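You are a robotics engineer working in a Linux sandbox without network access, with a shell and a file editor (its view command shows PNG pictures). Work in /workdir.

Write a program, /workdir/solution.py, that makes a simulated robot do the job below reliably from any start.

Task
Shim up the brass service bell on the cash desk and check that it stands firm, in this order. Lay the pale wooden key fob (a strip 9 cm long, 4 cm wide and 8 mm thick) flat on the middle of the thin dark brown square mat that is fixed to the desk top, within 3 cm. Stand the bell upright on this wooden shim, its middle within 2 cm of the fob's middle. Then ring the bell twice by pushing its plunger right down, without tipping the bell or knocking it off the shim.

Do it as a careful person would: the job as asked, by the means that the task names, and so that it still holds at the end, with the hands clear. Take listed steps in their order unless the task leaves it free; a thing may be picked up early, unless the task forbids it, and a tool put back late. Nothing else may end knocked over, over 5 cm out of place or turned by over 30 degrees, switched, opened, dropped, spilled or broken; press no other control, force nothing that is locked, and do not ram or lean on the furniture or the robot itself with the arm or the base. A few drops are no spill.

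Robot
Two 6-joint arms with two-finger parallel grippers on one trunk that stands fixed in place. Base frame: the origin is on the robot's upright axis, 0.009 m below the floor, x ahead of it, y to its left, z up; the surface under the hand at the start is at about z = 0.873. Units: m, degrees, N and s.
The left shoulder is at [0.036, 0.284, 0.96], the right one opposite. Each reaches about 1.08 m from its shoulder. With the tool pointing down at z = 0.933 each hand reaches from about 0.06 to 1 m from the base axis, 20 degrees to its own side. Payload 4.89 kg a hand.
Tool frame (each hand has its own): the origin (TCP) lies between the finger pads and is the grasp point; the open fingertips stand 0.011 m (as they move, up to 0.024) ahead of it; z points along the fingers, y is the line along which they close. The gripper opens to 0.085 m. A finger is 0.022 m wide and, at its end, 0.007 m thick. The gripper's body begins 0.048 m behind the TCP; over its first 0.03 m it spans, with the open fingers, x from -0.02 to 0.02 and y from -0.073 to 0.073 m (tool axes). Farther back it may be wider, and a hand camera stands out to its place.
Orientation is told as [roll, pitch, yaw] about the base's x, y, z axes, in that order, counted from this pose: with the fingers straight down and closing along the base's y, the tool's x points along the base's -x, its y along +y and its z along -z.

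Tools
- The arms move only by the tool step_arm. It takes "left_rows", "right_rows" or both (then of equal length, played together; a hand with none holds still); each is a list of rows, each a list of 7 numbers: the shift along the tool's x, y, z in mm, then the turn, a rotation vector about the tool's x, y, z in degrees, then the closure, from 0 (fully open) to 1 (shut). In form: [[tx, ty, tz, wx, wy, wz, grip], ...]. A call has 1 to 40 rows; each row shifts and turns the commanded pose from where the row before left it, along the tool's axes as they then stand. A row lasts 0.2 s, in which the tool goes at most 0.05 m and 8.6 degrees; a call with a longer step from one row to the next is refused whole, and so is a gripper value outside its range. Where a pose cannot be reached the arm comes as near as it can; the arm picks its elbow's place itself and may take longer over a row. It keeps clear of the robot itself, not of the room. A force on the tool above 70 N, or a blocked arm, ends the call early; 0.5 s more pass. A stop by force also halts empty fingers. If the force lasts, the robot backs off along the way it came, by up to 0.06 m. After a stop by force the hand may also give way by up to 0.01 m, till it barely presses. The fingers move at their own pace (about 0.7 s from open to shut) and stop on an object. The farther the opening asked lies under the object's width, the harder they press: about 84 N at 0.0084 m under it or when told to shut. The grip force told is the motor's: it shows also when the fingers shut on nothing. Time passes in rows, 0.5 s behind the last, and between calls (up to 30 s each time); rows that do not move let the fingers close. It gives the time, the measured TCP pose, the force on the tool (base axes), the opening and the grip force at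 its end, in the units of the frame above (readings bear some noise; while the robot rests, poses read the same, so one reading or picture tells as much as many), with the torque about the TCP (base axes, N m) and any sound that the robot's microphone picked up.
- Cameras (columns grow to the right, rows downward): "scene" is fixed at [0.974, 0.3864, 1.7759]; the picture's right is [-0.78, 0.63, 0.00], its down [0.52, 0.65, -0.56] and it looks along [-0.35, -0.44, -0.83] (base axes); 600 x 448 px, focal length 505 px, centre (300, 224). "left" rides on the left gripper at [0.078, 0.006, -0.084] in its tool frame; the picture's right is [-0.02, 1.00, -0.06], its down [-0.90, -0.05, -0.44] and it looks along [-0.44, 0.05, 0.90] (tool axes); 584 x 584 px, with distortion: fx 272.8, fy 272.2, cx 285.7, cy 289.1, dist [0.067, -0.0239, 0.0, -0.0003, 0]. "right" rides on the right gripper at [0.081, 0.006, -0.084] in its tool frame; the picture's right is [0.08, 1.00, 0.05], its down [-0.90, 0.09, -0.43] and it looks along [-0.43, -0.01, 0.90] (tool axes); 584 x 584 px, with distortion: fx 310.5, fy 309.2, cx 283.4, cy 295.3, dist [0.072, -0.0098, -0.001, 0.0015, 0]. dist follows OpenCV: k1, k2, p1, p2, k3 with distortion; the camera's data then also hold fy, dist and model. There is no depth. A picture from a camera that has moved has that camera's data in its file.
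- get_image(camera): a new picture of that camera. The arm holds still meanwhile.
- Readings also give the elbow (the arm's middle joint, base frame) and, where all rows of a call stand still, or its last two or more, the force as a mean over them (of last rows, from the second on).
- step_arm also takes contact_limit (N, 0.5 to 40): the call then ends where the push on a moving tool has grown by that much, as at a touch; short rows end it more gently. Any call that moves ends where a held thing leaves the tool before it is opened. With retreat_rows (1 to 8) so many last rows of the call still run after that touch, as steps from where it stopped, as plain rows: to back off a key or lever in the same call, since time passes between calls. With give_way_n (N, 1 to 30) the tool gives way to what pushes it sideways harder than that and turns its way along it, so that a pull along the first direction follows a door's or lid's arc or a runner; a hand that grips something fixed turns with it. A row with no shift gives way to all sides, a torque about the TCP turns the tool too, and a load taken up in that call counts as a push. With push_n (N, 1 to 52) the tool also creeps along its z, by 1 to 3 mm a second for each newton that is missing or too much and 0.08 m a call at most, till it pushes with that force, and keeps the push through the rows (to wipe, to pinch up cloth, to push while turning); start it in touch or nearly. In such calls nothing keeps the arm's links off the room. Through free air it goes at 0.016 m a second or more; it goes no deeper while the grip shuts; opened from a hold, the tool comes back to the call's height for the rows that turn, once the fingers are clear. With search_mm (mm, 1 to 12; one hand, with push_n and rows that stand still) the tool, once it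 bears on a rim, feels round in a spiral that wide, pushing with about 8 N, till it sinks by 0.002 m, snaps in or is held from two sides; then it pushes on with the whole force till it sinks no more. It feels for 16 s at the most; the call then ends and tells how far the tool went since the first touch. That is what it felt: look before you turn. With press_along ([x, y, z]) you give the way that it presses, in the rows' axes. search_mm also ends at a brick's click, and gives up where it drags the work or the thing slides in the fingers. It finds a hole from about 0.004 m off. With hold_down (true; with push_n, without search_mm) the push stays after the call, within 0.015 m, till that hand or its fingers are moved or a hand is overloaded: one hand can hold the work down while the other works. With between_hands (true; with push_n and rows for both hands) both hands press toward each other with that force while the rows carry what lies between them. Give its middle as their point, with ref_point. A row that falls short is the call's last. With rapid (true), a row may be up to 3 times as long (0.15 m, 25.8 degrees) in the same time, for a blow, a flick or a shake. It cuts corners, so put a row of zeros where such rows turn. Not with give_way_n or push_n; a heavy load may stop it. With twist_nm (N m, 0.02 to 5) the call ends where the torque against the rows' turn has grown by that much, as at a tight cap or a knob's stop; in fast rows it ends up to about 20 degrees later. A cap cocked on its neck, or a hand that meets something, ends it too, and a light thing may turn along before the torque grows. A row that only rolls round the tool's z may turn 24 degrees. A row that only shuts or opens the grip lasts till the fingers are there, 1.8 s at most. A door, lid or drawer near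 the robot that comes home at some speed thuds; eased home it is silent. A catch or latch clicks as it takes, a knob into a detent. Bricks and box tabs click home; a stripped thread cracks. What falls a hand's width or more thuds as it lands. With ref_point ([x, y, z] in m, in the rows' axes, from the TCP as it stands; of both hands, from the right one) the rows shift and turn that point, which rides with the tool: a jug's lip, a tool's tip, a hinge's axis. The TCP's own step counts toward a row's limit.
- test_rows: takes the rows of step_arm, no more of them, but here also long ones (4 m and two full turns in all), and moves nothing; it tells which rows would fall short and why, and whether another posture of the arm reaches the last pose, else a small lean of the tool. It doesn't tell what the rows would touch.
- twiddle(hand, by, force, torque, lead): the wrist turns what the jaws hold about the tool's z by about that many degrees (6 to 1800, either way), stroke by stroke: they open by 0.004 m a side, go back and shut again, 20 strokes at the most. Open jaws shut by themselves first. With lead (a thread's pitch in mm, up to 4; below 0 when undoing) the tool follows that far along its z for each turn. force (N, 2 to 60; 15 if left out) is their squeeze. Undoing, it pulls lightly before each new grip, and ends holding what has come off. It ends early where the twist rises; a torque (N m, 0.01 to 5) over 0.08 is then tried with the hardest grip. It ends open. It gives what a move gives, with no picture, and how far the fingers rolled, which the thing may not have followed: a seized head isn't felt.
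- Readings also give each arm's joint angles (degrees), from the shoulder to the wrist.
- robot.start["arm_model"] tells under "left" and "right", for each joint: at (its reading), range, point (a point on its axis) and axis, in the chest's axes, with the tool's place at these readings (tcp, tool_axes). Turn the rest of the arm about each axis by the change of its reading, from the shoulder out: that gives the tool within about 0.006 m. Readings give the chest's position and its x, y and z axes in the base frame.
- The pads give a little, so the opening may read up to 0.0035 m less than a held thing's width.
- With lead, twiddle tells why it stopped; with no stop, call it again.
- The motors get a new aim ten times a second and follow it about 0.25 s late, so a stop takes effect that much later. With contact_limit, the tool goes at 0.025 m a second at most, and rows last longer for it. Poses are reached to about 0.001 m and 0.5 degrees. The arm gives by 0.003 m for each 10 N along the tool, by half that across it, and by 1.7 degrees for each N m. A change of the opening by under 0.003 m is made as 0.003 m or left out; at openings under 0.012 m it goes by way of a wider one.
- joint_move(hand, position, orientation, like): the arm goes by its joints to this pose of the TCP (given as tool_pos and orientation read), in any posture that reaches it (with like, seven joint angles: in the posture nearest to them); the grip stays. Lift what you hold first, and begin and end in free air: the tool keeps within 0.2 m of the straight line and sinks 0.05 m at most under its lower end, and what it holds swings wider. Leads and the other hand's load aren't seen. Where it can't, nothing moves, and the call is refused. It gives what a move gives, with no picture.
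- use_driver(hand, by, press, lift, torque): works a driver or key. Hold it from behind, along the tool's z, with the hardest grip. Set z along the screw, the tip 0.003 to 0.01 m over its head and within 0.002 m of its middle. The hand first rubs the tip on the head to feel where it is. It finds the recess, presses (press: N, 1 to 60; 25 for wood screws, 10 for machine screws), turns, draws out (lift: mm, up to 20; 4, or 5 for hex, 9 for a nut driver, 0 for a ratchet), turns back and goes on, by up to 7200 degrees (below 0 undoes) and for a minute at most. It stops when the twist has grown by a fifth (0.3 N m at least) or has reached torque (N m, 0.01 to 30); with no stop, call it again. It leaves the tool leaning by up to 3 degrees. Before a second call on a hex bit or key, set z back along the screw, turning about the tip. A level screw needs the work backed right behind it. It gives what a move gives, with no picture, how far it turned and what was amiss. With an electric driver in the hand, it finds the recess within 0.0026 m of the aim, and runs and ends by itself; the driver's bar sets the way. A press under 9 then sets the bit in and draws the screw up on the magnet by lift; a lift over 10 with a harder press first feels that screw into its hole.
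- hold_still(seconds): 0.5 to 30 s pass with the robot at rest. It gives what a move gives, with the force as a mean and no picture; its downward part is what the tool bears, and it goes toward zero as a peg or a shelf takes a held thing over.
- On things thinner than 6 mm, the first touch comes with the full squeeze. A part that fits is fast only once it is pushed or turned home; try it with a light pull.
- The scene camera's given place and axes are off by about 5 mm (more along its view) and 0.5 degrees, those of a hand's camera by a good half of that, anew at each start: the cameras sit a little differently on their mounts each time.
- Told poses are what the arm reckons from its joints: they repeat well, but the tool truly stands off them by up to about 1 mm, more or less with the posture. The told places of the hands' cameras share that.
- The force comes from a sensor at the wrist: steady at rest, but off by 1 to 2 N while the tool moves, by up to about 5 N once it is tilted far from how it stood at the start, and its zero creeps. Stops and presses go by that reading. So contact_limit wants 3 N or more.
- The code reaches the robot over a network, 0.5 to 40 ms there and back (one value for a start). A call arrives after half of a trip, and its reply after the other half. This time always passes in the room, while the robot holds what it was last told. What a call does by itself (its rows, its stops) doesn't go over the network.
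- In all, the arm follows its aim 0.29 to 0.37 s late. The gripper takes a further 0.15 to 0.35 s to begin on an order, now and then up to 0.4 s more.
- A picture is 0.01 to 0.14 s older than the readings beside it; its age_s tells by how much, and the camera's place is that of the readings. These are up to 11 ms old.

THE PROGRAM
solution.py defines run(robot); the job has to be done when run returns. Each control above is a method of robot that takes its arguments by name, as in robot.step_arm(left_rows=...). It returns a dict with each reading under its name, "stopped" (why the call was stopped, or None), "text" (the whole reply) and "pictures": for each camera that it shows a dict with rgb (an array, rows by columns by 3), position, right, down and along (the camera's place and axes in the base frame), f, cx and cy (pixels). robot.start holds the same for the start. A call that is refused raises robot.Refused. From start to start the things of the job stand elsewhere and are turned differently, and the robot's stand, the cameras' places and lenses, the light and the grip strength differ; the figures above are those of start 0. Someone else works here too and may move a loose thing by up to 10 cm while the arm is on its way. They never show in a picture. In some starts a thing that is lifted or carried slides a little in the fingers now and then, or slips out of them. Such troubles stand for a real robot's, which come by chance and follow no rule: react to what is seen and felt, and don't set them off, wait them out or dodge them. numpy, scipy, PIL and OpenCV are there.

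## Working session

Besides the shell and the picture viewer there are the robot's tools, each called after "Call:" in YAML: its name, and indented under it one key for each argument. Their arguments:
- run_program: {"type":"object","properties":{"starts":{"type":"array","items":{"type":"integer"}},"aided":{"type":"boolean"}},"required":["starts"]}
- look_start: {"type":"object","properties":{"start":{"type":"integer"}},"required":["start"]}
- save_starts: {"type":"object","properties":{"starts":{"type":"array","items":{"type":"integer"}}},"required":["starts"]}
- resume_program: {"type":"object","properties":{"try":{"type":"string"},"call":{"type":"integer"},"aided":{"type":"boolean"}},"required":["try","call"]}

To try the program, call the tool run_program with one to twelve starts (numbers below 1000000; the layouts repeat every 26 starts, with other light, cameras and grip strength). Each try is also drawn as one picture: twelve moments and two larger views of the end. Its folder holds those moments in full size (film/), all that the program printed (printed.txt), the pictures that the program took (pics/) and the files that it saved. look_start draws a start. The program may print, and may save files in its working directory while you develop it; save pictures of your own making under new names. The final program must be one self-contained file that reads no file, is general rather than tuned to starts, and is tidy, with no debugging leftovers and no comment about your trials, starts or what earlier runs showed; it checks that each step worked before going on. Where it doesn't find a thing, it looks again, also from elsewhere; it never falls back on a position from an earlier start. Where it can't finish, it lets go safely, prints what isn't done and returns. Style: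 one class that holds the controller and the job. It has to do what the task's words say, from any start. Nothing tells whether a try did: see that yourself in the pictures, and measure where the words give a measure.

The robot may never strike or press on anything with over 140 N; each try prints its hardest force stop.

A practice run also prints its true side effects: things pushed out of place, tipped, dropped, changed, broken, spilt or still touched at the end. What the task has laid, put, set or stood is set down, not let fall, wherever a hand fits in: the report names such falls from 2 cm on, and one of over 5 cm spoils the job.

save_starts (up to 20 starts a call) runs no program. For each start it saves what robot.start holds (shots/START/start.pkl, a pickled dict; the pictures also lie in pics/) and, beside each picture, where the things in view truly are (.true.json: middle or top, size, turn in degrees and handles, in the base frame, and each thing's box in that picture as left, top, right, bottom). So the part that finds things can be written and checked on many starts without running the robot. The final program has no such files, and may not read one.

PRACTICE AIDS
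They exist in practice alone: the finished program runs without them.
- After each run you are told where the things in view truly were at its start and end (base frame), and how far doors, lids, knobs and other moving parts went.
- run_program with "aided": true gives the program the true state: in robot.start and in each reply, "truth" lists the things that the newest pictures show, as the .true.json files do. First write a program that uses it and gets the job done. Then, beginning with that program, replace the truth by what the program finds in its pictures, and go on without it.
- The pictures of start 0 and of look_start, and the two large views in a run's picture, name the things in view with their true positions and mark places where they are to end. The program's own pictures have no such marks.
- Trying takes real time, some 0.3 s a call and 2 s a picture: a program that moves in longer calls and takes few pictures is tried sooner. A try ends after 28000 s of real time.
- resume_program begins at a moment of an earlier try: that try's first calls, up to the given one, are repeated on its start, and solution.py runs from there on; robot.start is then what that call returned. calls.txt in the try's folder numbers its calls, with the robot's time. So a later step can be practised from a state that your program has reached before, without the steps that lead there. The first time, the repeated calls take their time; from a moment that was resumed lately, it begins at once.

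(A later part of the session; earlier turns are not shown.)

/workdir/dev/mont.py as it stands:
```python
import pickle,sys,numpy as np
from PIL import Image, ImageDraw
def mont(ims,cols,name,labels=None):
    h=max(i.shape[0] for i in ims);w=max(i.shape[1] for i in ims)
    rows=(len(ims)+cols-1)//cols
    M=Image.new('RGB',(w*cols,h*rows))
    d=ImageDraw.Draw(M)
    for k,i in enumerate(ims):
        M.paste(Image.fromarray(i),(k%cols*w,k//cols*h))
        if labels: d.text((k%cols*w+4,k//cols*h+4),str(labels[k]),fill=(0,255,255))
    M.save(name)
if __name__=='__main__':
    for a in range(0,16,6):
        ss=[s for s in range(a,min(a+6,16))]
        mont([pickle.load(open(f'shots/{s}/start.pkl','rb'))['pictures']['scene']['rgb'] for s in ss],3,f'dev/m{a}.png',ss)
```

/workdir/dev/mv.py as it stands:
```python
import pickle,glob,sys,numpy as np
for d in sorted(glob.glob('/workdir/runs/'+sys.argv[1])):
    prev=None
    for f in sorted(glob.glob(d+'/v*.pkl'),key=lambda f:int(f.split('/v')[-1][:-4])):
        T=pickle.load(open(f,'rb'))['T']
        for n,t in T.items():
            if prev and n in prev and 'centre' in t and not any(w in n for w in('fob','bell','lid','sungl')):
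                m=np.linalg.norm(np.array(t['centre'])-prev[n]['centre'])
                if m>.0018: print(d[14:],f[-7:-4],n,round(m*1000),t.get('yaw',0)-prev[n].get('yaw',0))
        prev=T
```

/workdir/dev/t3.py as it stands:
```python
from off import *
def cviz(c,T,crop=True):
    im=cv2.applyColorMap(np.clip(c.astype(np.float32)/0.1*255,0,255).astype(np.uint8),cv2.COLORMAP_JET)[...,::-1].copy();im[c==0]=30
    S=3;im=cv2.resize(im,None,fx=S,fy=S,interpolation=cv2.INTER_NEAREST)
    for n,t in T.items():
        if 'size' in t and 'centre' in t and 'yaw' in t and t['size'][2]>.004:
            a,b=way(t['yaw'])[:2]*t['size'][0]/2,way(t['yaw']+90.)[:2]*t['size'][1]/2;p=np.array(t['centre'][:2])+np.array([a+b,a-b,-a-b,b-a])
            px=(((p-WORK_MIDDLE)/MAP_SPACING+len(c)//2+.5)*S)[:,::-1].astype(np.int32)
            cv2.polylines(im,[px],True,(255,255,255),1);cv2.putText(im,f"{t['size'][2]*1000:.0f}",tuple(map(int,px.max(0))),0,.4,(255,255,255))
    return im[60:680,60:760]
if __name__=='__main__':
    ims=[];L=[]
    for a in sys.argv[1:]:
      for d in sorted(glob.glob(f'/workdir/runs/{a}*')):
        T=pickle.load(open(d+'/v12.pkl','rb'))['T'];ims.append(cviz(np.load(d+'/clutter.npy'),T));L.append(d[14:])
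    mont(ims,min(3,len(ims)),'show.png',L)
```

Call:
run_program:
  starts: [34,39,33,26,29,38]
  aided: true

```text
start 34: the program ran to its end; ended at 195 s after 104 calls; force stops 0; side effects: none; picture: runs/014_start34/film.png
truly, at the start (base frame, m): wooden key fob middle [0.619, -0.171, 0.874], turned 44.0 degrees; label deactivator pad top [0.986, 0.124, 0.872], turned -43.0 degrees; service bell middle [0.815, 0.029, 0.891], turned -47.0 degrees; service bell plunger middle [0.815, 0.029, 0.919], slid to -0.0 (shut 0.0, open 0.003); near desk security case lid middle [0.704, -0.27, 0.928], turned to -0.0 degrees (shut 0.0, open 105.0); sunglasses middle [0.709, -0.264, 0.896], turned -39.0 degrees; security case middle [0.704, -0.27, 0.898], turned -39.0 degrees; gift card middle [0.477, -0.055, 0.871], turned 18.0 degrees; bearing box middle [0.579, 0.001, 0.882], turned 25.0 degrees; rubber stamp middle [0.758, -0.039, 0.907], turned -67.0 degrees; ink pad middle [0.835, -0.144, 0.877], turned -91.0 degrees; sunblock tin middle [0.698, 0.182, 0.882], turned -1.0 degrees; surf wax box middle [0.702, 0.067, 0.911], turned 172.0 degrees; loyalty card middle [0.891, -0.046, 0.871], turned 47.0 degrees
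truly, at the end (base frame, m): wooden key fob middle [0.987, 0.124, 0.876], turned 149.0 degrees; label deactivator pad top [0.986, 0.124, 0.872], turned -43.0 degrees; service bell middle [0.988, 0.125, 0.901], turned 49.0 degrees; service bell plunger middle [0.988, 0.125, 0.928], slid to -0.0 (shut 0.0, open 0.003); sunblock tin middle [0.698, 0.182, 0.882], turned -1.0 degrees; surf wax box middle [0.702, 0.067, 0.911], turned 172.0 degrees; bank card middle [0.832, 0.262, 0.871], turned 65.0 degrees; bearing box middle [0.579, 0.001, 0.882], turned 25.0 degrees; rubber stamp middle [0.758, -0.039, 0.907], turned -67.0 degrees; gift card middle [0.477, -0.055, 0.871], turned 18.0 degrees
truly, parts that move: service bell plunger slides from 0 (shut) to 3 (open) mm: -0 at the start, -0 to 2.8 on the way, -0 at the end; near desk security case lid turns from 0 (shut) to 105 (open) degrees: -0 at the start, -0 to -0 on the way, -0 at the end
Trouble: the fob slipped out of the fingers.
Done: the bell is shimmed and has rung twice.

start 39: the program ran to its end; ended at 182 s after 92 calls; force stops 0; side effects: none; picture: runs/014_start39/film.png
truly, at the start (base frame, m): wooden key fob middle [0.515, -0.006, 0.977], turned 11.0 degrees; label deactivator pad top [1.036, -0.052, 0.974], turned -86.0 degrees; service bell middle [0.816, 0.015, 0.996], turned -66.0 degrees; service bell plunger middle [0.816, 0.015, 1.027], slid to -0.0 (shut 0.0, open 0.003); near desk security case lid middle [0.499, -0.178, 1.037], turned to -0.0 degrees (shut 0.0, open 105.0); sunglasses middle [0.507, -0.176, 1.001], turned -81.0 degrees; security case middle [0.499, -0.178, 1.003], turned -81.0 degrees; ink pad middle [0.65, -0.172, 0.979], turned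 -80.0 degrees; gift card middle [0.493, 0.17, 0.973], turned 42.0 degrees; rubber stamp middle [0.619, 0.004, 1.014], turned -112.0 degrees; bearing box middle [0.595, 0.118, 0.985], turned -50.0 degrees
truly, at the end (base frame, m): wooden key fob middle [1.033, -0.052, 0.979], turned -156.0 degrees; label deactivator pad top [1.036, -0.052, 0.974], turned -86.0 degrees; service bell middle [1.031, -0.053, 1.007], turned -114.0 degrees; service bell plunger middle [1.031, -0.053, 1.038], slid to -0.0 (shut 0.0, open 0.003); near desk security case lid middle [0.499, -0.178, 1.037], turned to -0.0 degrees (shut 0.0, open 105.0); sunglasses middle [0.507, -0.176, 1.001], turned -81.0 degrees; security case middle [0.499, -0.178, 1.003], turned -81.0 degrees; ink pad middle [0.65, -0.172, 0.979], turned -80.0 degrees; rubber stamp middle [0.619, 0.004, 1.014], turned -112.0 degrees; loyalty card middle [0.827, -0.121, 0.973], turned 4.0 degrees
truly, parts that move: service bell plunger slides from 0 (shut) to 3 (open) mm: -0 at the start, -0 to 3.2 on the way, -0 at the end; near desk security case lid turns from 0 (shut) to 105 (open) degrees: -0 at the start, -0 to -0 on the way, -0 at the end
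Done: the bell is shimmed and has rung twice.

start 33: the program ran to its end; ended at 167 s after 88 calls; force stops 0; side effects: none; picture: runs/014_start33/film.png
truly, at the start (base frame, m): wooden key fob middle [0.637, -0.203, 0.877], turned 55.0 degrees; label deactivator pad top [1.041, 0.037, 0.875], turned -50.0 degrees; service bell middle [0.863, -0.033, 0.894], turned -61.0 degrees; service bell plunger middle [0.863, -0.033, 0.921], slid to -0.0 (shut 0.0, open 0.003); near desk security case lid middle [0.725, -0.317, 0.93], turned to -0.0 degrees (shut 0.0, open 105.0); security case middle [0.724, -0.317, 0.901], turned -60.0 degrees; sunglasses middle [0.731, -0.314, 0.897], turned -60.0 degrees; rubber stamp middle [0.738, -0.154, 0.91], turned -37.0 degrees; gift card middle [0.512, -0.06, 0.874], turned 82.0 degrees; bearing box middle [0.611, -0.023, 0.884], turned 13.0 degrees; surf wax box middle [0.767, 0.057, 0.886], turned 18.0 degrees; ink pad middle [0.859, -0.223, 0.88], turned -37.0 degrees; sunblock tin middle [0.829, 0.149, 0.885], turned 3.0 degrees
truly, at the end (base frame, m): wooden key fob middle [1.038, 0.037, 0.879], turned 146.0 degrees; label deactivator pad top [1.041, 0.037, 0.875], turned -50.0 degrees; service bell middle [1.037, 0.037, 0.903], turned -61.0 degrees; service bell plunger middle [1.037, 0.037, 0.931], slid to -0.0 (shut 0.0, open 0.003); sunblock tin middle [0.829, 0.149, 0.885], turned 3.0 degrees; surf wax box middle [0.767, 0.057, 0.886], turned 18.0 degrees; bearing box middle [0.611, -0.023, 0.884], turned 13.0 degrees; gift card middle [0.512, -0.06, 0.874], turned 82.0 degrees
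truly, parts that move: service bell plunger slides from 0 (shut) to 3 (open) mm: -0 at the start, -0 to 2.8 on the way, -0 at the end; near desk security case lid turns from 0 (shut) to 105 (open) degrees: -0 at the start, -0 to -0 on the way, -0 at the end
Done: the bell is shimmed and has rung twice.

start 26: the program ran to its end; ended at 209 s after 105 calls; force stops 0; side effects: none; picture: runs/014_start26/film.png
truly, at the start (base frame, m): wooden key fob middle [0.562, -0.218, 0.877], turned 36.0 degrees; label deactivator pad top [0.95, 0.029, 0.875], turned -48.0 degrees; service bell middle [0.751, -0.049, 0.894], turned -60.0 degrees; service bell plunger middle [0.751, -0.049, 0.921], slid to -0.0 (shut 0.0, open 0.003); gift card middle [0.493, -0.158, 0.874], turned 53.0 degrees; near desk security case lid middle [0.668, -0.32, 0.93], turned to -0.0 degrees (shut 0.0, open 105.0); bearing box middle [0.559, -0.106, 0.884], turned 56.0 degrees; security case middle [0.668, -0.32, 0.9], turned -63.0 degrees; sunglasses middle [0.675, -0.316, 0.897], turned -63.0 degrees; surf wax box middle [0.634, 0.052, 0.885], turned 47.0 degrees; rubber stamp middle [0.717, -0.138, 0.91], turned -56.0 degrees; sunblock tin middle [0.737, 0.119, 0.885], turned -176.0 degrees; ink pad middle [0.816, -0.226, 0.879], turned -42.0 degrees; bank card middle [0.809, 0.214, 0.874], turned 65.0 degrees; loyalty card middle [0.84, -0.132, 0.873], turned 42.0 degrees
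truly, at the end (base frame, m): wooden key fob middle [0.951, 0.028, 0.879], turned 144.0 degrees; label deactivator pad top [0.95, 0.029, 0.875], turned -48.0 degrees; service bell middle [0.952, 0.027, 0.903], turned -12.0 degrees; service bell plunger middle [0.952, 0.027, 0.931], slid to -0.0 (shut 0.0, open 0.003); sunblock tin middle [0.737, 0.119, 0.885], turned -176.0 degrees; surf wax box middle [0.634, 0.052, 0.885], turned 47.0 degrees; bank card middle [0.809, 0.214, 0.874], turned 65.0 degrees
truly, parts that move: service bell plunger slides from 0 (shut) to 3 (open) mm: -0 at the start, -0 to 2.8 on the way, -0 at the end; near desk security case lid turns from 0 (shut) to 105 (open) degrees: -0 at the start, -0 to -0 on the way, -0 at the end; near desk receipt printer lid turns from 0 (shut) to 100 (open) degrees: -0 at the start, -0 to -0 on the way, -0 at the end
Trouble: the fob has moved.
Done: the bell is shimmed and has rung twice.

start 29: the program ran to its end; ended at 234 s after 117 calls; force stops 0; side effects: none; picture: runs/014_start29/film.png
truly, at the start (base frame, m): wooden key fob middle [0.582, -0.211, 0.862], turned 42.0 degrees; label deactivator pad top [0.971, 0.018, 0.86], turned -50.0 degrees; service bell middle [0.791, -0.066, 0.879], turned -31.0 degrees; service bell plunger middle [0.791, -0.066, 0.906], slid to -0.0 (shut 0.0, open 0.003); surf wax box middle [0.627, 0.062, 0.887], turned 49.0 degrees; near desk security case lid middle [0.653, -0.316, 0.915], turned to -0.0 degrees (shut 0.0, open 105.0); sunglasses middle [0.659, -0.313, 0.884], turned -62.0 degrees; rubber stamp middle [0.657, -0.159, 0.895], turned -32.0 degrees; security case middle [0.653, -0.316, 0.885], turned -62.0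 degrees; sunblock tin middle [0.747, 0.125, 0.87], turned 82.0 degrees; bearing box middle [0.585, -0.091, 0.869], turned 66.0 degrees; gift card middle [0.449, -0.081, 0.859], turned 59.0 degrees; ink pad middle [0.776, -0.279, 0.865], turned -12.0 degrees; bank card middle [0.808, 0.199, 0.859], turned 27.0 degrees
truly, at the end (base frame, m): wooden key fob middle [0.969, 0.018, 0.864], turned -142.0 degrees; label deactivator pad top [0.971, 0.018, 0.86], turned -50.0 degrees; service bell middle [0.969, 0.019, 0.888], turned -31.0 degrees; service bell plunger middle [0.969, 0.019, 0.915], slid to -0.0 (shut 0.0, open 0.003); near desk security case lid middle [0.654, -0.318, 0.915], turned to -0.0 degrees (shut 0.0, open 105.0); sunglasses middle [0.66, -0.314, 0.884], turned -62.0 degrees; security case middle [0.654, -0.318, 0.885], turned -62.0 degrees; rubber stamp middle [0.657, -0.159, 0.895], turned -32.0 degrees; ink pad middle [0.776, -0.279, 0.865], turned -12.0 degrees; bearing box middle [0.585, -0.091, 0.869], turned 66.0 degrees; gift card middle [0.449, -0.081, 0.859], turned 59.0 degrees; loyalty card middle [0.858, -0.137, 0.859], turned 40.0 degrees; surf wax box middle [0.627, 0.062, 0.887], turned 49.0 degrees
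truly, parts that move: service bell plunger slides from 0 (shut) to 3 (open) mm: -0 at the start, -0 to 2.8 on the way, -0 at the end; near desk security case lid turns from 0 (shut) to 105 (open) degrees: -0 at the start, -0 to -0 on the way, -0 at the end
Trouble: the fingers did not get down beside the fob.
Trouble: the fingers did not get down beside the fob.
Done: the bell is shimmed and has rung twice.

start 38: the program ran to its end; ended at 181 s after 100 calls; force stops 0; side effects: none; picture: runs/014_start38/film.png
truly, at the start (base frame, m): wooden key fob middle [0.569, -0.238, 0.887], turned 58.0 degrees; label deactivator pad top [0.969, 0.027, 0.885], turned -47.0 degrees; service bell middle [0.792, -0.053, 0.904], turned -66.0 degrees; service bell plunger middle [0.792, -0.053, 0.932], slid to -0.0 (shut 0.0, open 0.003); near desk security case lid middle [0.654, -0.368, 0.941], turned to -0.0 degrees (shut 0.0, open 105.0); surf wax box middle [0.615, 0.059, 0.895], turned 62.0 degrees; sunglasses middle [0.661, -0.363, 0.907], turned -58.0 degrees; security case middle [0.654, -0.368, 0.911], turned -58.0 degrees; sunblock tin middle [0.732, 0.101, 0.895], turned -24.0 degrees; bearing box middle [0.627, -0.049, 0.894], turned 16.0 degrees; rubber stamp middle [0.66, -0.134, 0.921], turned -61.0 degrees; bank card middle [0.759, 0.193, 0.883], turned 36.0 degrees; gift card middle [0.45, -0.089, 0.883], turned -7.0 degrees; ink pad middle [0.82, -0.276, 0.89], turned -44.0 degrees
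truly, at the end (base frame, m): wooden key fob middle [0.969, 0.027, 0.889], turned 145.0 degrees; label deactivator pad top [0.969, 0.027, 0.885], turned -47.0 degrees; service bell middle [0.97, 0.027, 0.914], turned -65.0 degrees; service bell plunger middle [0.97, 0.027, 0.942], slid to -0.0 (shut 0.0, open 0.003); bank card middle [0.759, 0.193, 0.883], turned 36.0 degrees; surf wax box middle [0.615, 0.059, 0.895], turned 62.0 degrees; sunblock tin middle [0.732, 0.101, 0.895], turned -24.0 degrees; bearing box middle [0.627, -0.049, 0.894], turned 16.0 degrees
truly, parts that move: service bell plunger slides from 0 (shut) to 3 (open) mm: -0 at the start, -0 to 2.9 on the way, -0 at the end; near desk security case lid turns from 0 (shut) to 105 (open) degrees: -0 at the start, -0 to -0 on the way, -0 at the end; near desk receipt printer lid turns from 0 (shut) to 100 (open) degrees: -0 at the start, -0 to -0 on the way, -0 at the end
Trouble: the bell is not where it was.
Done: the bell is shimmed and has rung twice.
```

```bash
cd /workdir/dev && python3 mv.py '014*'; grep -c leant ../runs/014*/log.txt; cat lg.sh; head -c 9000 ../runs/014_start29/log.txt | cut -c1-220 | tail -50; ls ../runs/014_start29 ../runs/014_start29/pics
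```

```text
014_start29 v15 security case 2 0.0
014_start34 v19 ink pad 7 -3.0
../runs/014_start26/log.txt:0
../runs/014_start29/log.txt:0
../runs/014_start33/log.txt:0
../runs/014_start34/log.txt:0
../runs/014_start38/log.txt:0
../runs/014_start39/log.txt:0
# lg.sh run [from-call]: the log without survey moves
for d in /workdir/runs/$1; do echo "== $d"; sed -n '/^cal/,$p' $d/log.txt | grep -v ' pic v' | sed -e 's/stopped in row/STOP/; s/(\(left\|right\) hand).*//; s/, /,/g' | grep -E "${2:-.}" | cut -c1-${3:-190}; done
  c25 t35.4 l n5 [0.6898, -0.0995, 1.1393] [-80.  32.] F [-0.3, -0.4, -0.2] w 0.0852 0.1 q [59.1, 126.4] ('f', [0.582, -0.211, 0.862], 0, 42.0) ('b', [0.791, -0.066, 0.879], 0, -31.0) -0.0
  c26 pic v11 left
  c27 t38.0 l n10 [0.7194, 0.1204, 1.1389] [-30.  45.] F [0.8, 0.6, 1.2] w 0.0852 0.0 q [96.8, 164.3] ('f', [0.582, -0.211, 0.862], 0, 42.0) ('b', [0.791, -0.066, 0.879], 0, -31.0) -0.0
  c28 pic v12 left
cal 0.8578 [ 1.7  2.7  5.2  0.7 -2.7 -3.7] [ 2.7 -0.9  0.7  1.7 -4.9  0.7] [ 0.4  0.4 -0.8 -0.7 -1.9 -1.4]
find mat [0.9715 0.0181 0.8598] 40 [149.3 149.7] s1.00 n6 [-0.45 -0.37  0.01  0.1   0.63] err [ 0.5  0.1 -0.2]
find fob [ 0.5824 -0.2105  0.8658] 42 [82.4 35.9] s0.95 n7 [ 0.39 -0.    0.01  0.03  0.73] err [ 0.4  0.5 -0.2]
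find bell [ 0.7922 -0.0652  0.8578] 0 [36.9] s0.94 n12 [-0.12 -0.    1.21  0.32  0.72] err [ 1.2  0.8 -0.2]
plan fob left cost 10.9 grip [-138.   24.] goal [-36.  27.] open 0.048 lift [ 89 102 102 102  47  44  44  44  44  44  44  44]
  c29 t72.7 l n20 [0.5807, -0.2114, 0.9982] [-138.   24.] F [-0.6, -1.2, -0.7] w 0.0852 0.1 q [43.2, 75.0] ('f', [0.582, -0.211, 0.862], 0, 42.0) ('b', [0.791, -0.066, 0.879], 0, -31.0) -0.0
  c30 pic v13 left
confirm fob [ 0.5828 -0.2102  0.8658] 42 [82.6 35.8] s1.00 n1 [0.36 0.06 0.02 0.03 0.81] err [ 0.8  0.8 -0.2]
  c31 t74.3 l n2 [0.5808, -0.2113, 0.9982] [-138.   24.] F [-0.5, -0.9, -0.3] w 0.0485 0.1 q [43.2, 75.0] ('f', [0.582, -0.211, 0.862], 0, 42.0) ('b', [0.791, -0.066, 0.879], 0, -31.0) -0.0
  c32 t78.8 l n11 [0.5808, -0.2118, 0.9074] [-138.   24.] F [-0.7, -1.1, -0.6] w 0.0485 0.1 q [52.6, 75.1] ('f', [0.582, -0.211, 0.862], 0, 42.0) ('b', [0.791, -0.066, 0.879], 0, -31.0) -0.0
  c33 pic v14 left
confirm fob [ 0.5829 -0.2103  0.8658] 42 [82.5 36.7] s0.98 n1 [0.29 0.17 0.01 0.05 0.93] err [ 0.9  0.7 -0.2]
  c34 t81.7 l n18 [0.582, -0.2114, 0.8893] [-138.   24.] F [-1.1, -1.3, 0.3] w 0.0485 0.1 q [54.5, 74.9] ('f', [0.582, -0.211, 0.862], 0, 42.0) ('b', [0.791, -0.066, 0.879], 0, -31.0) -0.0 stopped in row 12 (left hand): 
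!! Trouble: the fingers did not get down beside the fob.
  c35 t83.6 l n6 [0.5815, -0.2112, 0.9982] [-138.   24.] F [-1.0, -1.0, -0.9] w 0.0485 0.1 q [43.4, 75.5] ('f', [0.582, -0.211, 0.862], 0, 42.0) ('b', [0.791, -0.066, 0.879], 0, -31.0) -0.0
  c36 t85.2 l n2 [0.5815, -0.2112, 0.9981] [-138.   24.] F [-1.0, -0.9, -0.8] w 0.0852 0.0 q [43.4, 75.5] ('f', [0.582, -0.211, 0.862], 0, 42.0) ('b', [0.791, -0.066, 0.879], 0, -31.0) -0.0
  c37 t88.2 l n12 [0.5512, -0.0953, 1.0086] [-75.  33.] F [-0.1, -0.5, -0.3] w 0.0852 0.1 q [98.0, 137.4] ('f', [0.582, -0.211, 0.862], 0, 42.0) ('b', [0.791, -0.066, 0.879], 0, -31.0) -0.0
  c38 pic v15 left
  c39 t89.6 l n3 [0.572, -0.1722, 1.0073] [-75.  33.] F [-0.5, -0.4, -0.5] w 0.0852 0.1 q [85.5, 142.4] ('f', [0.582, -0.211, 0.862], 0, 42.0) ('b', [0.791, -0.066, 0.879], 0, -31.0) -0.0
  c40 pic v16 left
find fob [ 0.5826 -0.2108  0.8629] 42 [83. 36.] s1.00 n2 [0.35 0.07 0.01 0.03 0.83] err [ 0.6  0.2 -3.1]
plan fob right cost 11.2 grip [42.  6.] goal [38. 30.] open 0.058 lift [ 97 102 103 103  66  60  67  68  60  60  60  60]
  c41 t96.9 l n14 [0.5764, 0.2989, 1.141] [-95.  30.] F [-0.5, -0.6, -0.4] w 0.0852 0.1 q [89.7, 68.0] ('f', [0.582, -0.211, 0.862], 0, 42.0) ('b', [0.791, -0.066, 0.879], 0, -31.0) -0.0
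  c42 t99.9 l n12 [0.3148, 0.5971, 1.1418] [-150.    0.] F [-0.3, -0.1, -0.3] w 0.0852 0.0 q [111.5, -30.0] ('f', [0.582, -0.211, 0.862], 0, 42.0) ('b', [0.791, -0.066, 0.879], 0, -31.0) -0.0
  c43 t103.0 r n12 [0.5801, -0.3006, 1.1392] [95. 30.] F [-0.4, 0.3, 1.8] w 0.0852 0.0 q [89.2, 67.7] ('f', [0.582, -0.211, 0.862], 0, 42.0) ('b', [0.791, -0.066, 0.879], 0, -31.0) -0.0
  c44 t105.8 r n11 [0.5893, -0.2055, 0.9983] [42.  6.] F [0.0, -0.3, 0.3] w 0.0852 0.0 q [102.9, 145.1] ('f', [0.582, -0.211, 0.862], 0, 42.0) ('b', [0.791, -0.066, 0.879], 0, -31.0) -0.0
  c45 pic v17 right
confirm fob [ 0.5838 -0.2103  0.8658] 43 [82.9 35.9] s1.00 n1 [0.35 0.18 0.01 0.03 1.03] err [ 1.8  0.7 -0.2]
  c46 t107.5 r n2 [0.5892, -0.2055, 0.9984] [42.  6.] F [0.2, 0.0, 0.2] w 0.0585 0.1 q [102.9, 145.1] ('f', [0.582, -0.211, 0.862], 0, 42.0) ('b', [0.791, -0.066, 0.879], 0, -31.0) -0.0
  c47 t112.1 r n11 [0.5902, -0.205, 0.9039] [42.  6.] F [0.4, -0.1, 0.4] w 0.0585 0.1 q [110.3, 145.1] ('f', [0.582, -0.211, 0.862], 0, 42.0) ('b', [0.791, -0.066, 0.879], 0, -31.0) -0.0
  c48 pic v18 right
confirm fob [ 0.5841 -0.2104  0.8658] 42 [82.  36.1] s0.94 n1 [0.33 0.11 0.04 0.04 1.03] err [ 2.1  0.6 -0.2]
  c49 t114.3 r n18 [0.5898, -0.205, 0.892] [42.  6.] F [-0.1, 0.1, 0.6] w 0.0585 0.1 q [111.1, 145.2] ('f', [0.582, -0.211, 0.862], 0, 42.0) ('b', [0.791, -0.066, 0.879], 0, -31.0) -0.0 stopped in row 8 (right hand): the
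!! Trouble: the fingers did not get down beside the fob.
  c50 t116.1 r n6 [0.5903, -0.2056, 0.9974] [42.  6.] F [0.3, -0.1, -0.7] w 0.0585 0.1 q [102.8, 145.1] ('f', [0.582, -0.211, 0.862], 0, 42.0) ('b', [0.791, -0.066, 0.879], 0, -31.0) -0.0
  c51 t117.7 r n2 [0.5902, -0.2056, 0.9975] [42.  6.] F [0.1, 0.0, -0.4] w 0.0852 0.1 q [102.8, 145.1] ('f', [0.582, -0.211, 0.862], 0, 42.0) ('b', [0.791, -0.066, 0.879], 0, -31.0) -0.0
  c52 t119.6 r n6 [0.5023, -0.2981, 1.0071] [47. 33.] F [1.5, 0.6, -0.5] w 0.0852 0.0 q [134.3, 119.2] ('f', [0.582, -0.211, 0.862], 0, 42.0) ('b', [0.791, -0.066, 0.879], 0, -31.0) -0.0
  c53 pic v19 right
  c54 t121.1 r n4 [0.5572, -0.2399, 1.0075] [47. 33.] F [0.7, 0.5, -0.4] w 0.0852 0.0 q [126.6, 131.0] ('f', [0.582, -0.211, 0.862], 0, 42.0) ('b', [0.791, -0.066, 0.879], 0, -31.0) -0.0
  c55 pic v20 right
find fob [ 0.5819 -0.2112  0.8662] 42 [81.5 35.2] s1.00 n2 [0.32 0.01 0.02 0.02 0.73] err [-0.1 -0.2  0.2]
plan fob right cost 13.4 grip [222.  24.] goal [38. 30.] open 0.047 lift [ 97 102 102 101  47  44  44  44  44  44  44  44  44]
  c56 t132.8 r n36 [0.5925, -0.2026, 0.9976] [222.  24.] F [-1.4, 0.4, 1.0] w 0.0852 0.1 q [78.2, -26.2] ('f', [0.582, -0.211, 0.862], 0, 42.0) ('b', [0.791, -0.066, 0.879], 0, -31.0) -0.0
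  c57 pic v21 right
confirm fob [ 0.5811 -0.2133  0.8658] 42 [82.5 35.8] s1.00 n1 [0.38 0.13 0.02 0.03 1.03] err [-0.9 -2.3 -0.2]
  c58 t134.5 r n2 [0.5924, -0.2
../runs/014_start29:
cal.p
calls.txt
clutter.npy
film
film.png
log.txt
pics
printed.txt
solution.py
start.pkl
v00.pkl
v01.pkl
v02.pkl
v03.pkl
v04.pkl
v05.pkl
v06.pkl
v07.pkl
v08.pkl
v09.pkl
v10.pkl
v11.pkl
v12.pkl
v13.pkl
v14.pkl
v15.pkl
v16.pkl
v17.pkl
v18.pkl
v19.pkl
v20.pkl
v21.pkl
v22.pkl
v23.pkl
v24.pkl
v25.pkl
v26.pkl
v27.pkl
v28.pkl
v29.pkl
v30.pkl
v31.pkl
v32.pkl
v33.pkl
v34.pkl

../runs/014_start29/pics:
000_left.json
000_left.png
000_right.json
000_right.png
000_scene.json
000_scene.png
001_left.json
001_left.png
002_right.json
002_right.png
006_scene.json
006_scene.png
008_right.json
008_right.png
011_right.json
011_right.png
013_right.json
013_right.png
015_right.json
015_right.png
018_right.json
018_right.png
024_left.json
024_left.png
027_left.json
027_left.png
029_left.json
029_left.png
031_left.json
031_left.png
034_left.json
034_left.png
037_left.json
037_left.png
041_left.json
041_left.png
047_left.json
047_left.png
049_left.json
049_left.png
056_right.json
056_right.png
060_right.json
060_right.png
066_right.json
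066_right.png
068_right.json
068_right.png
071_right.json
071_right.png
074_right.json
074_right.png
090_right.json
090_right.png
092_right.json
092_right.png
095_right.json
095_right.png
097_right.json
097_right.png
099_right.json
099_right.png
104_right.json
104_right.png
106_right.json
106_right.png
114_right.json
114_right.png
116_right.json
116_right.png
119_right.json
119_right.png
136_right.json
136_right.png
138_right.json
138_right.png
```

View /workdir/runs/014_start29/film.png

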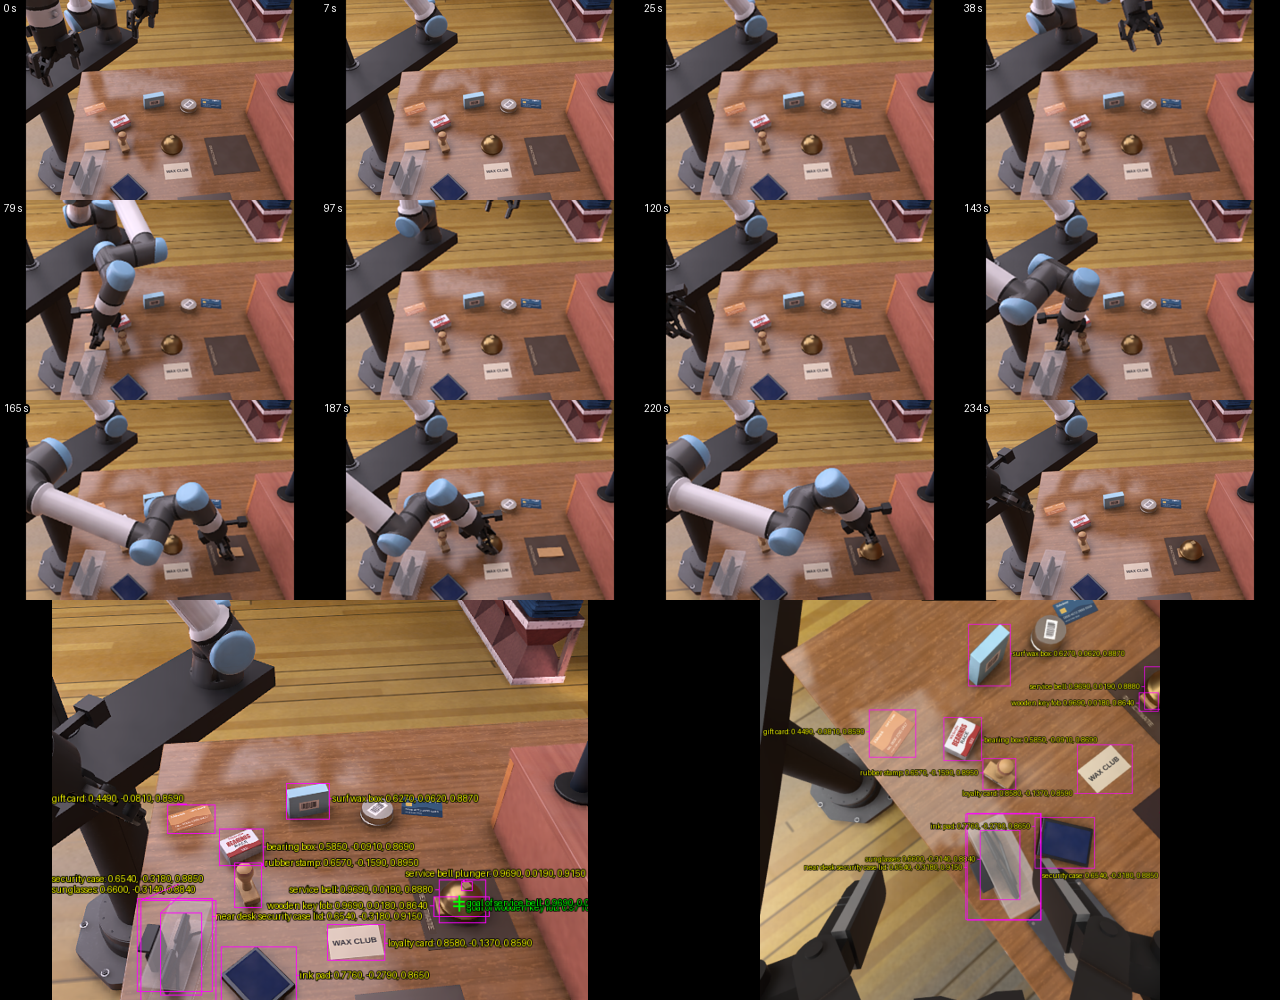

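```bash
cd /workdir/dev && cat show.py t6.py && sh lg.sh '014_start29' '' 170 | sed -n 28,50p; python3 show.py 014_start29 13 14 18 22
```

```text
import sys,pickle,glob
sys.path.insert(0,'/workdir/dev')
from mont import mont
d=glob.glob(f'/workdir/runs/{sys.argv[1]}')[0];ids=[int(a) for a in sys.argv[2:]]
mont([pickle.load(open(f'{d}/v{i:02d}.pkl','rb'))['pic']['rgb'] for i in ids],min(3,len(ids)),'/workdir/dev/show.png',ids)
from off import *
from t3 import cviz
np.set_printoptions(precision=3)
ims=[];L=[]
ds=sum([sorted(glob.glob('/workdir/runs/'+a)) for a in sys.argv[1:]],[])
for d in ds:
    J,V=calibrated(d);vs=V[3:16] if os.path.exists(d+'/start.pkl') else V[1:8]
    J.first_seen={k:J.find(k,vs) for k in LEVEL};J.things={k:J.make_thing(k,t.place,t.heading,t.size) for k,t in J.first_seen.items()}
    J.clutter=J.map_clutter(vs);t=time.time();p=J.plan_fob();t1=time.time();J.arm=p.arm
    J.things['fob'].place=J.things['mat'].place+UP*.008;b=J.plan_bell()
    im=cviz(J.clutter,vs[-1].T).copy()
    out=[]
    for q,col in((p,(255,200,0)),(b,(255,0,255))):
        out+=['|',q.arm.hand,f'{q.cost:.1f}',q.grip[3:].round(),q.goal[3:].round(),round(q.opening,3),((q.route[::2,2]-q.grip[2])*100).round().astype(int)]
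        px=(((q.route[:,:2]-WORK_MIDDLE)/MAP_SPACING+len(J.clutter)//2+.5)*3-60)[:,::-1].astype(np.int32);cv2.polylines(im,[px],False,col,2)
    print(d.split('start')[-1],f'{t1-t:.1f} {time.time()-t1:.1f}',*out);ims.append(cv2.resize(im,None,fx=.6,fy=.6,interpolation=cv2.INTER_AREA));L.append(d[14:])
mont(ims,min(4,len(ims)),'show.png',L)
  c49 t114.3 r n18 [0.5898,-0.205,0.892] [42.  6.] F [-0.1,0.1,0.6] w 0.0585 0.1 q [111.1,145.2] ('f',[0.582,-0.211,0.862],0,42.0) ('b',[0.791,-0.066,0.879],0,-31.0) -0.0
!! Trouble: the fingers did not get down beside the fob.
  c50 t116.1 r n6 [0.5903,-0.2056,0.9974] [42.  6.] F [0.3,-0.1,-0.7] w 0.0585 0.1 q [102.8,145.1] ('f',[0.582,-0.211,0.862],0,42.0) ('b',[0.791,-0.066,0.879],0,-31.0) -0
  c51 t117.7 r n2 [0.5902,-0.2056,0.9975] [42.  6.] F [0.1,0.0,-0.4] w 0.0852 0.1 q [102.8,145.1] ('f',[0.582,-0.211,0.862],0,42.0) ('b',[0.791,-0.066,0.879],0,-31.0) -0.
  c52 t119.6 r n6 [0.5023,-0.2981,1.0071] [47. 33.] F [1.5,0.6,-0.5] w 0.0852 0.0 q [134.3,119.2] ('f',[0.582,-0.211,0.862],0,42.0) ('b',[0.791,-0.066,0.879],0,-31.0) -0.
  c54 t121.1 r n4 [0.5572,-0.2399,1.0075] [47. 33.] F [0.7,0.5,-0.4] w 0.0852 0.0 q [126.6,131.0] ('f',[0.582,-0.211,0.862],0,42.0) ('b',[0.791,-0.066,0.879],0,-31.0) -0.
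find fob [ 0.5819 -0.2112  0.8662] 42 [81.5 35.2] s1.00 n2 [0.32 0.01 0.02 0.02 0.73] err [-0.1 -0.2  0.2]
plan fob right cost 13.4 grip [222.  24.] goal [38. 30.] open 0.047 lift [ 97 102 102 101  47  44  44  44  44  44  44  44  44]
  c56 t132.8 r n36 [0.5925,-0.2026,0.9976] [222.  24.] F [-1.4,0.4,1.0] w 0.0852 0.1 q [78.2,-26.2] ('f',[0.582,-0.211,0.862],0,42.0) ('b',[0.791,-0.066,0.879],0,-31.0) -
confirm fob [ 0.5811 -0.2133  0.8658] 42 [82.5 35.8] s1.00 n1 [0.38 0.13 0.02 0.03 1.03] err [-0.9 -2.3 -0.2]
  c58 t134.5 r n2 [0.5924,-0.2027,0.9975] [222.  24.] F [-1.4,0.4,1.3] w 0.0473 0.0 q [78.2,-26.2] ('f',[0.582,-0.211,0.862],0,42.0) ('b',[0.791,-0.066,0.879],0,-31.0) -0
  c59 t138.9 r n11 [0.5912,-0.2043,0.9064] [222.  24.] F [-1.4,0.8,1.6] w 0.0473 0.1 q [86.4,-26.3] ('f',[0.582,-0.211,0.862],0,42.0) ('b',[0.791,-0.066,0.879],0,-31.0) -
confirm fob [ 0.5811 -0.2129  0.8658] 42 [82.3 36.5] s0.98 n1 [0.33 0.19 0.04 0.04 0.97] err [-0.9 -1.9 -0.2]
  c61 t142.6 r n18 [0.5904,-0.2053,0.8817] [222.  24.] F [-1.6,0.7,2.7] w 0.0473 0.0 q [88.2,-26.4] ('f',[0.582,-0.211,0.862],0,42.0) ('b',[0.791,-0.066,0.879],0,-31.0) -
  c62 t143.4 r n1 [0.5906,-0.2053,0.8839] [222.  24.] F [-0.9,0.5,1.0] w 0.0473 0.0 q [88.1,-26.7] ('f',[0.582,-0.211,0.862],0,42.0) ('b',[0.791,-0.066,0.879],0,-31.0) -0
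  c63 t145.1 r n2 [0.5906,-0.2053,0.8839] [222.  24.] F [-1.0,0.5,1.1] w 0.0372 70.7 q [88.0,-26.7] ('f',[0.583,-0.212,0.862],0,42.0) ('b',[0.791,-0.066,0.879],0,-31.0) -
  c64 t147.1 r n7 [0.5922,-0.2029,0.9803] [222.  24.] F [-1.8,0.8,0.4] w 0.0372 70.9 q [79.9,-26.6] ('f',[0.584,-0.209,0.959],0,42.0) ('b',[0.791,-0.066,0.879],0,-31.0) -
  c65 t155.8 r n40 [0.8301,-0.177,0.9269] [38. 30.] F [0.2,0.1,-1.0] w 0.0372 70.7 q [84.3,149.1] ('f',[0.84,-0.169,0.907],7,-142.0) ('b',[0.791,-0.066,0.879],0,-31.0) -0
  c66 t159.2 r n14 [0.9598,0.01,0.9273] [38. 30.] F [1.0,1.1,-1.2] w 0.0372 70.6 q [29.2,160.3] ('f',[0.97,0.019,0.907],7,-142.0) ('b',[0.791,-0.066,0.879],0,-31.0) -0.0
  c67 t163.0 r n17 [0.9591,0.0097,0.8888] [38. 30.] F [1.0,0.3,0.5] w 0.0372 71.0 q [32.3,160.3] ('f',[0.969,0.018,0.869],7,-142.0) ('b',[0.791,-0.066,0.879],0,-31.0) -0.
  c68 t164.6 r n2 [0.9591,0.0097,0.8889] [38. 30.] F [0.9,0.1,0.1] w 0.0627 0.0 q [32.3,160.3] ('f',[0.969,0.018,0.864],0,-142.0) ('b',[0.791,-0.066,0.879],0,-31.0) -0.0
  c69 t166.1 r n4 [0.953,0.0043,0.9215] [38. 30.] F [0.6,0.5,-1.2] w 0.0627 0.1 q [34.1,160.0] ('f',[0.969,0.018,0.864],0,-142.0) ('b',[0.791,-0.066,0.879],0,-31.0) -0.0
  c70 t167.5 r n4 [0.9529,0.0046,0.9975] [38. 30.] F [1.2,0.5,-1.4] w 0.0627 0.0 q [25.5,160.0] ('f',[0.969,0.018,0.864],0,-142.0) ('b',[0.791,-0.066,0.879],0,-31.0) -0.0
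```

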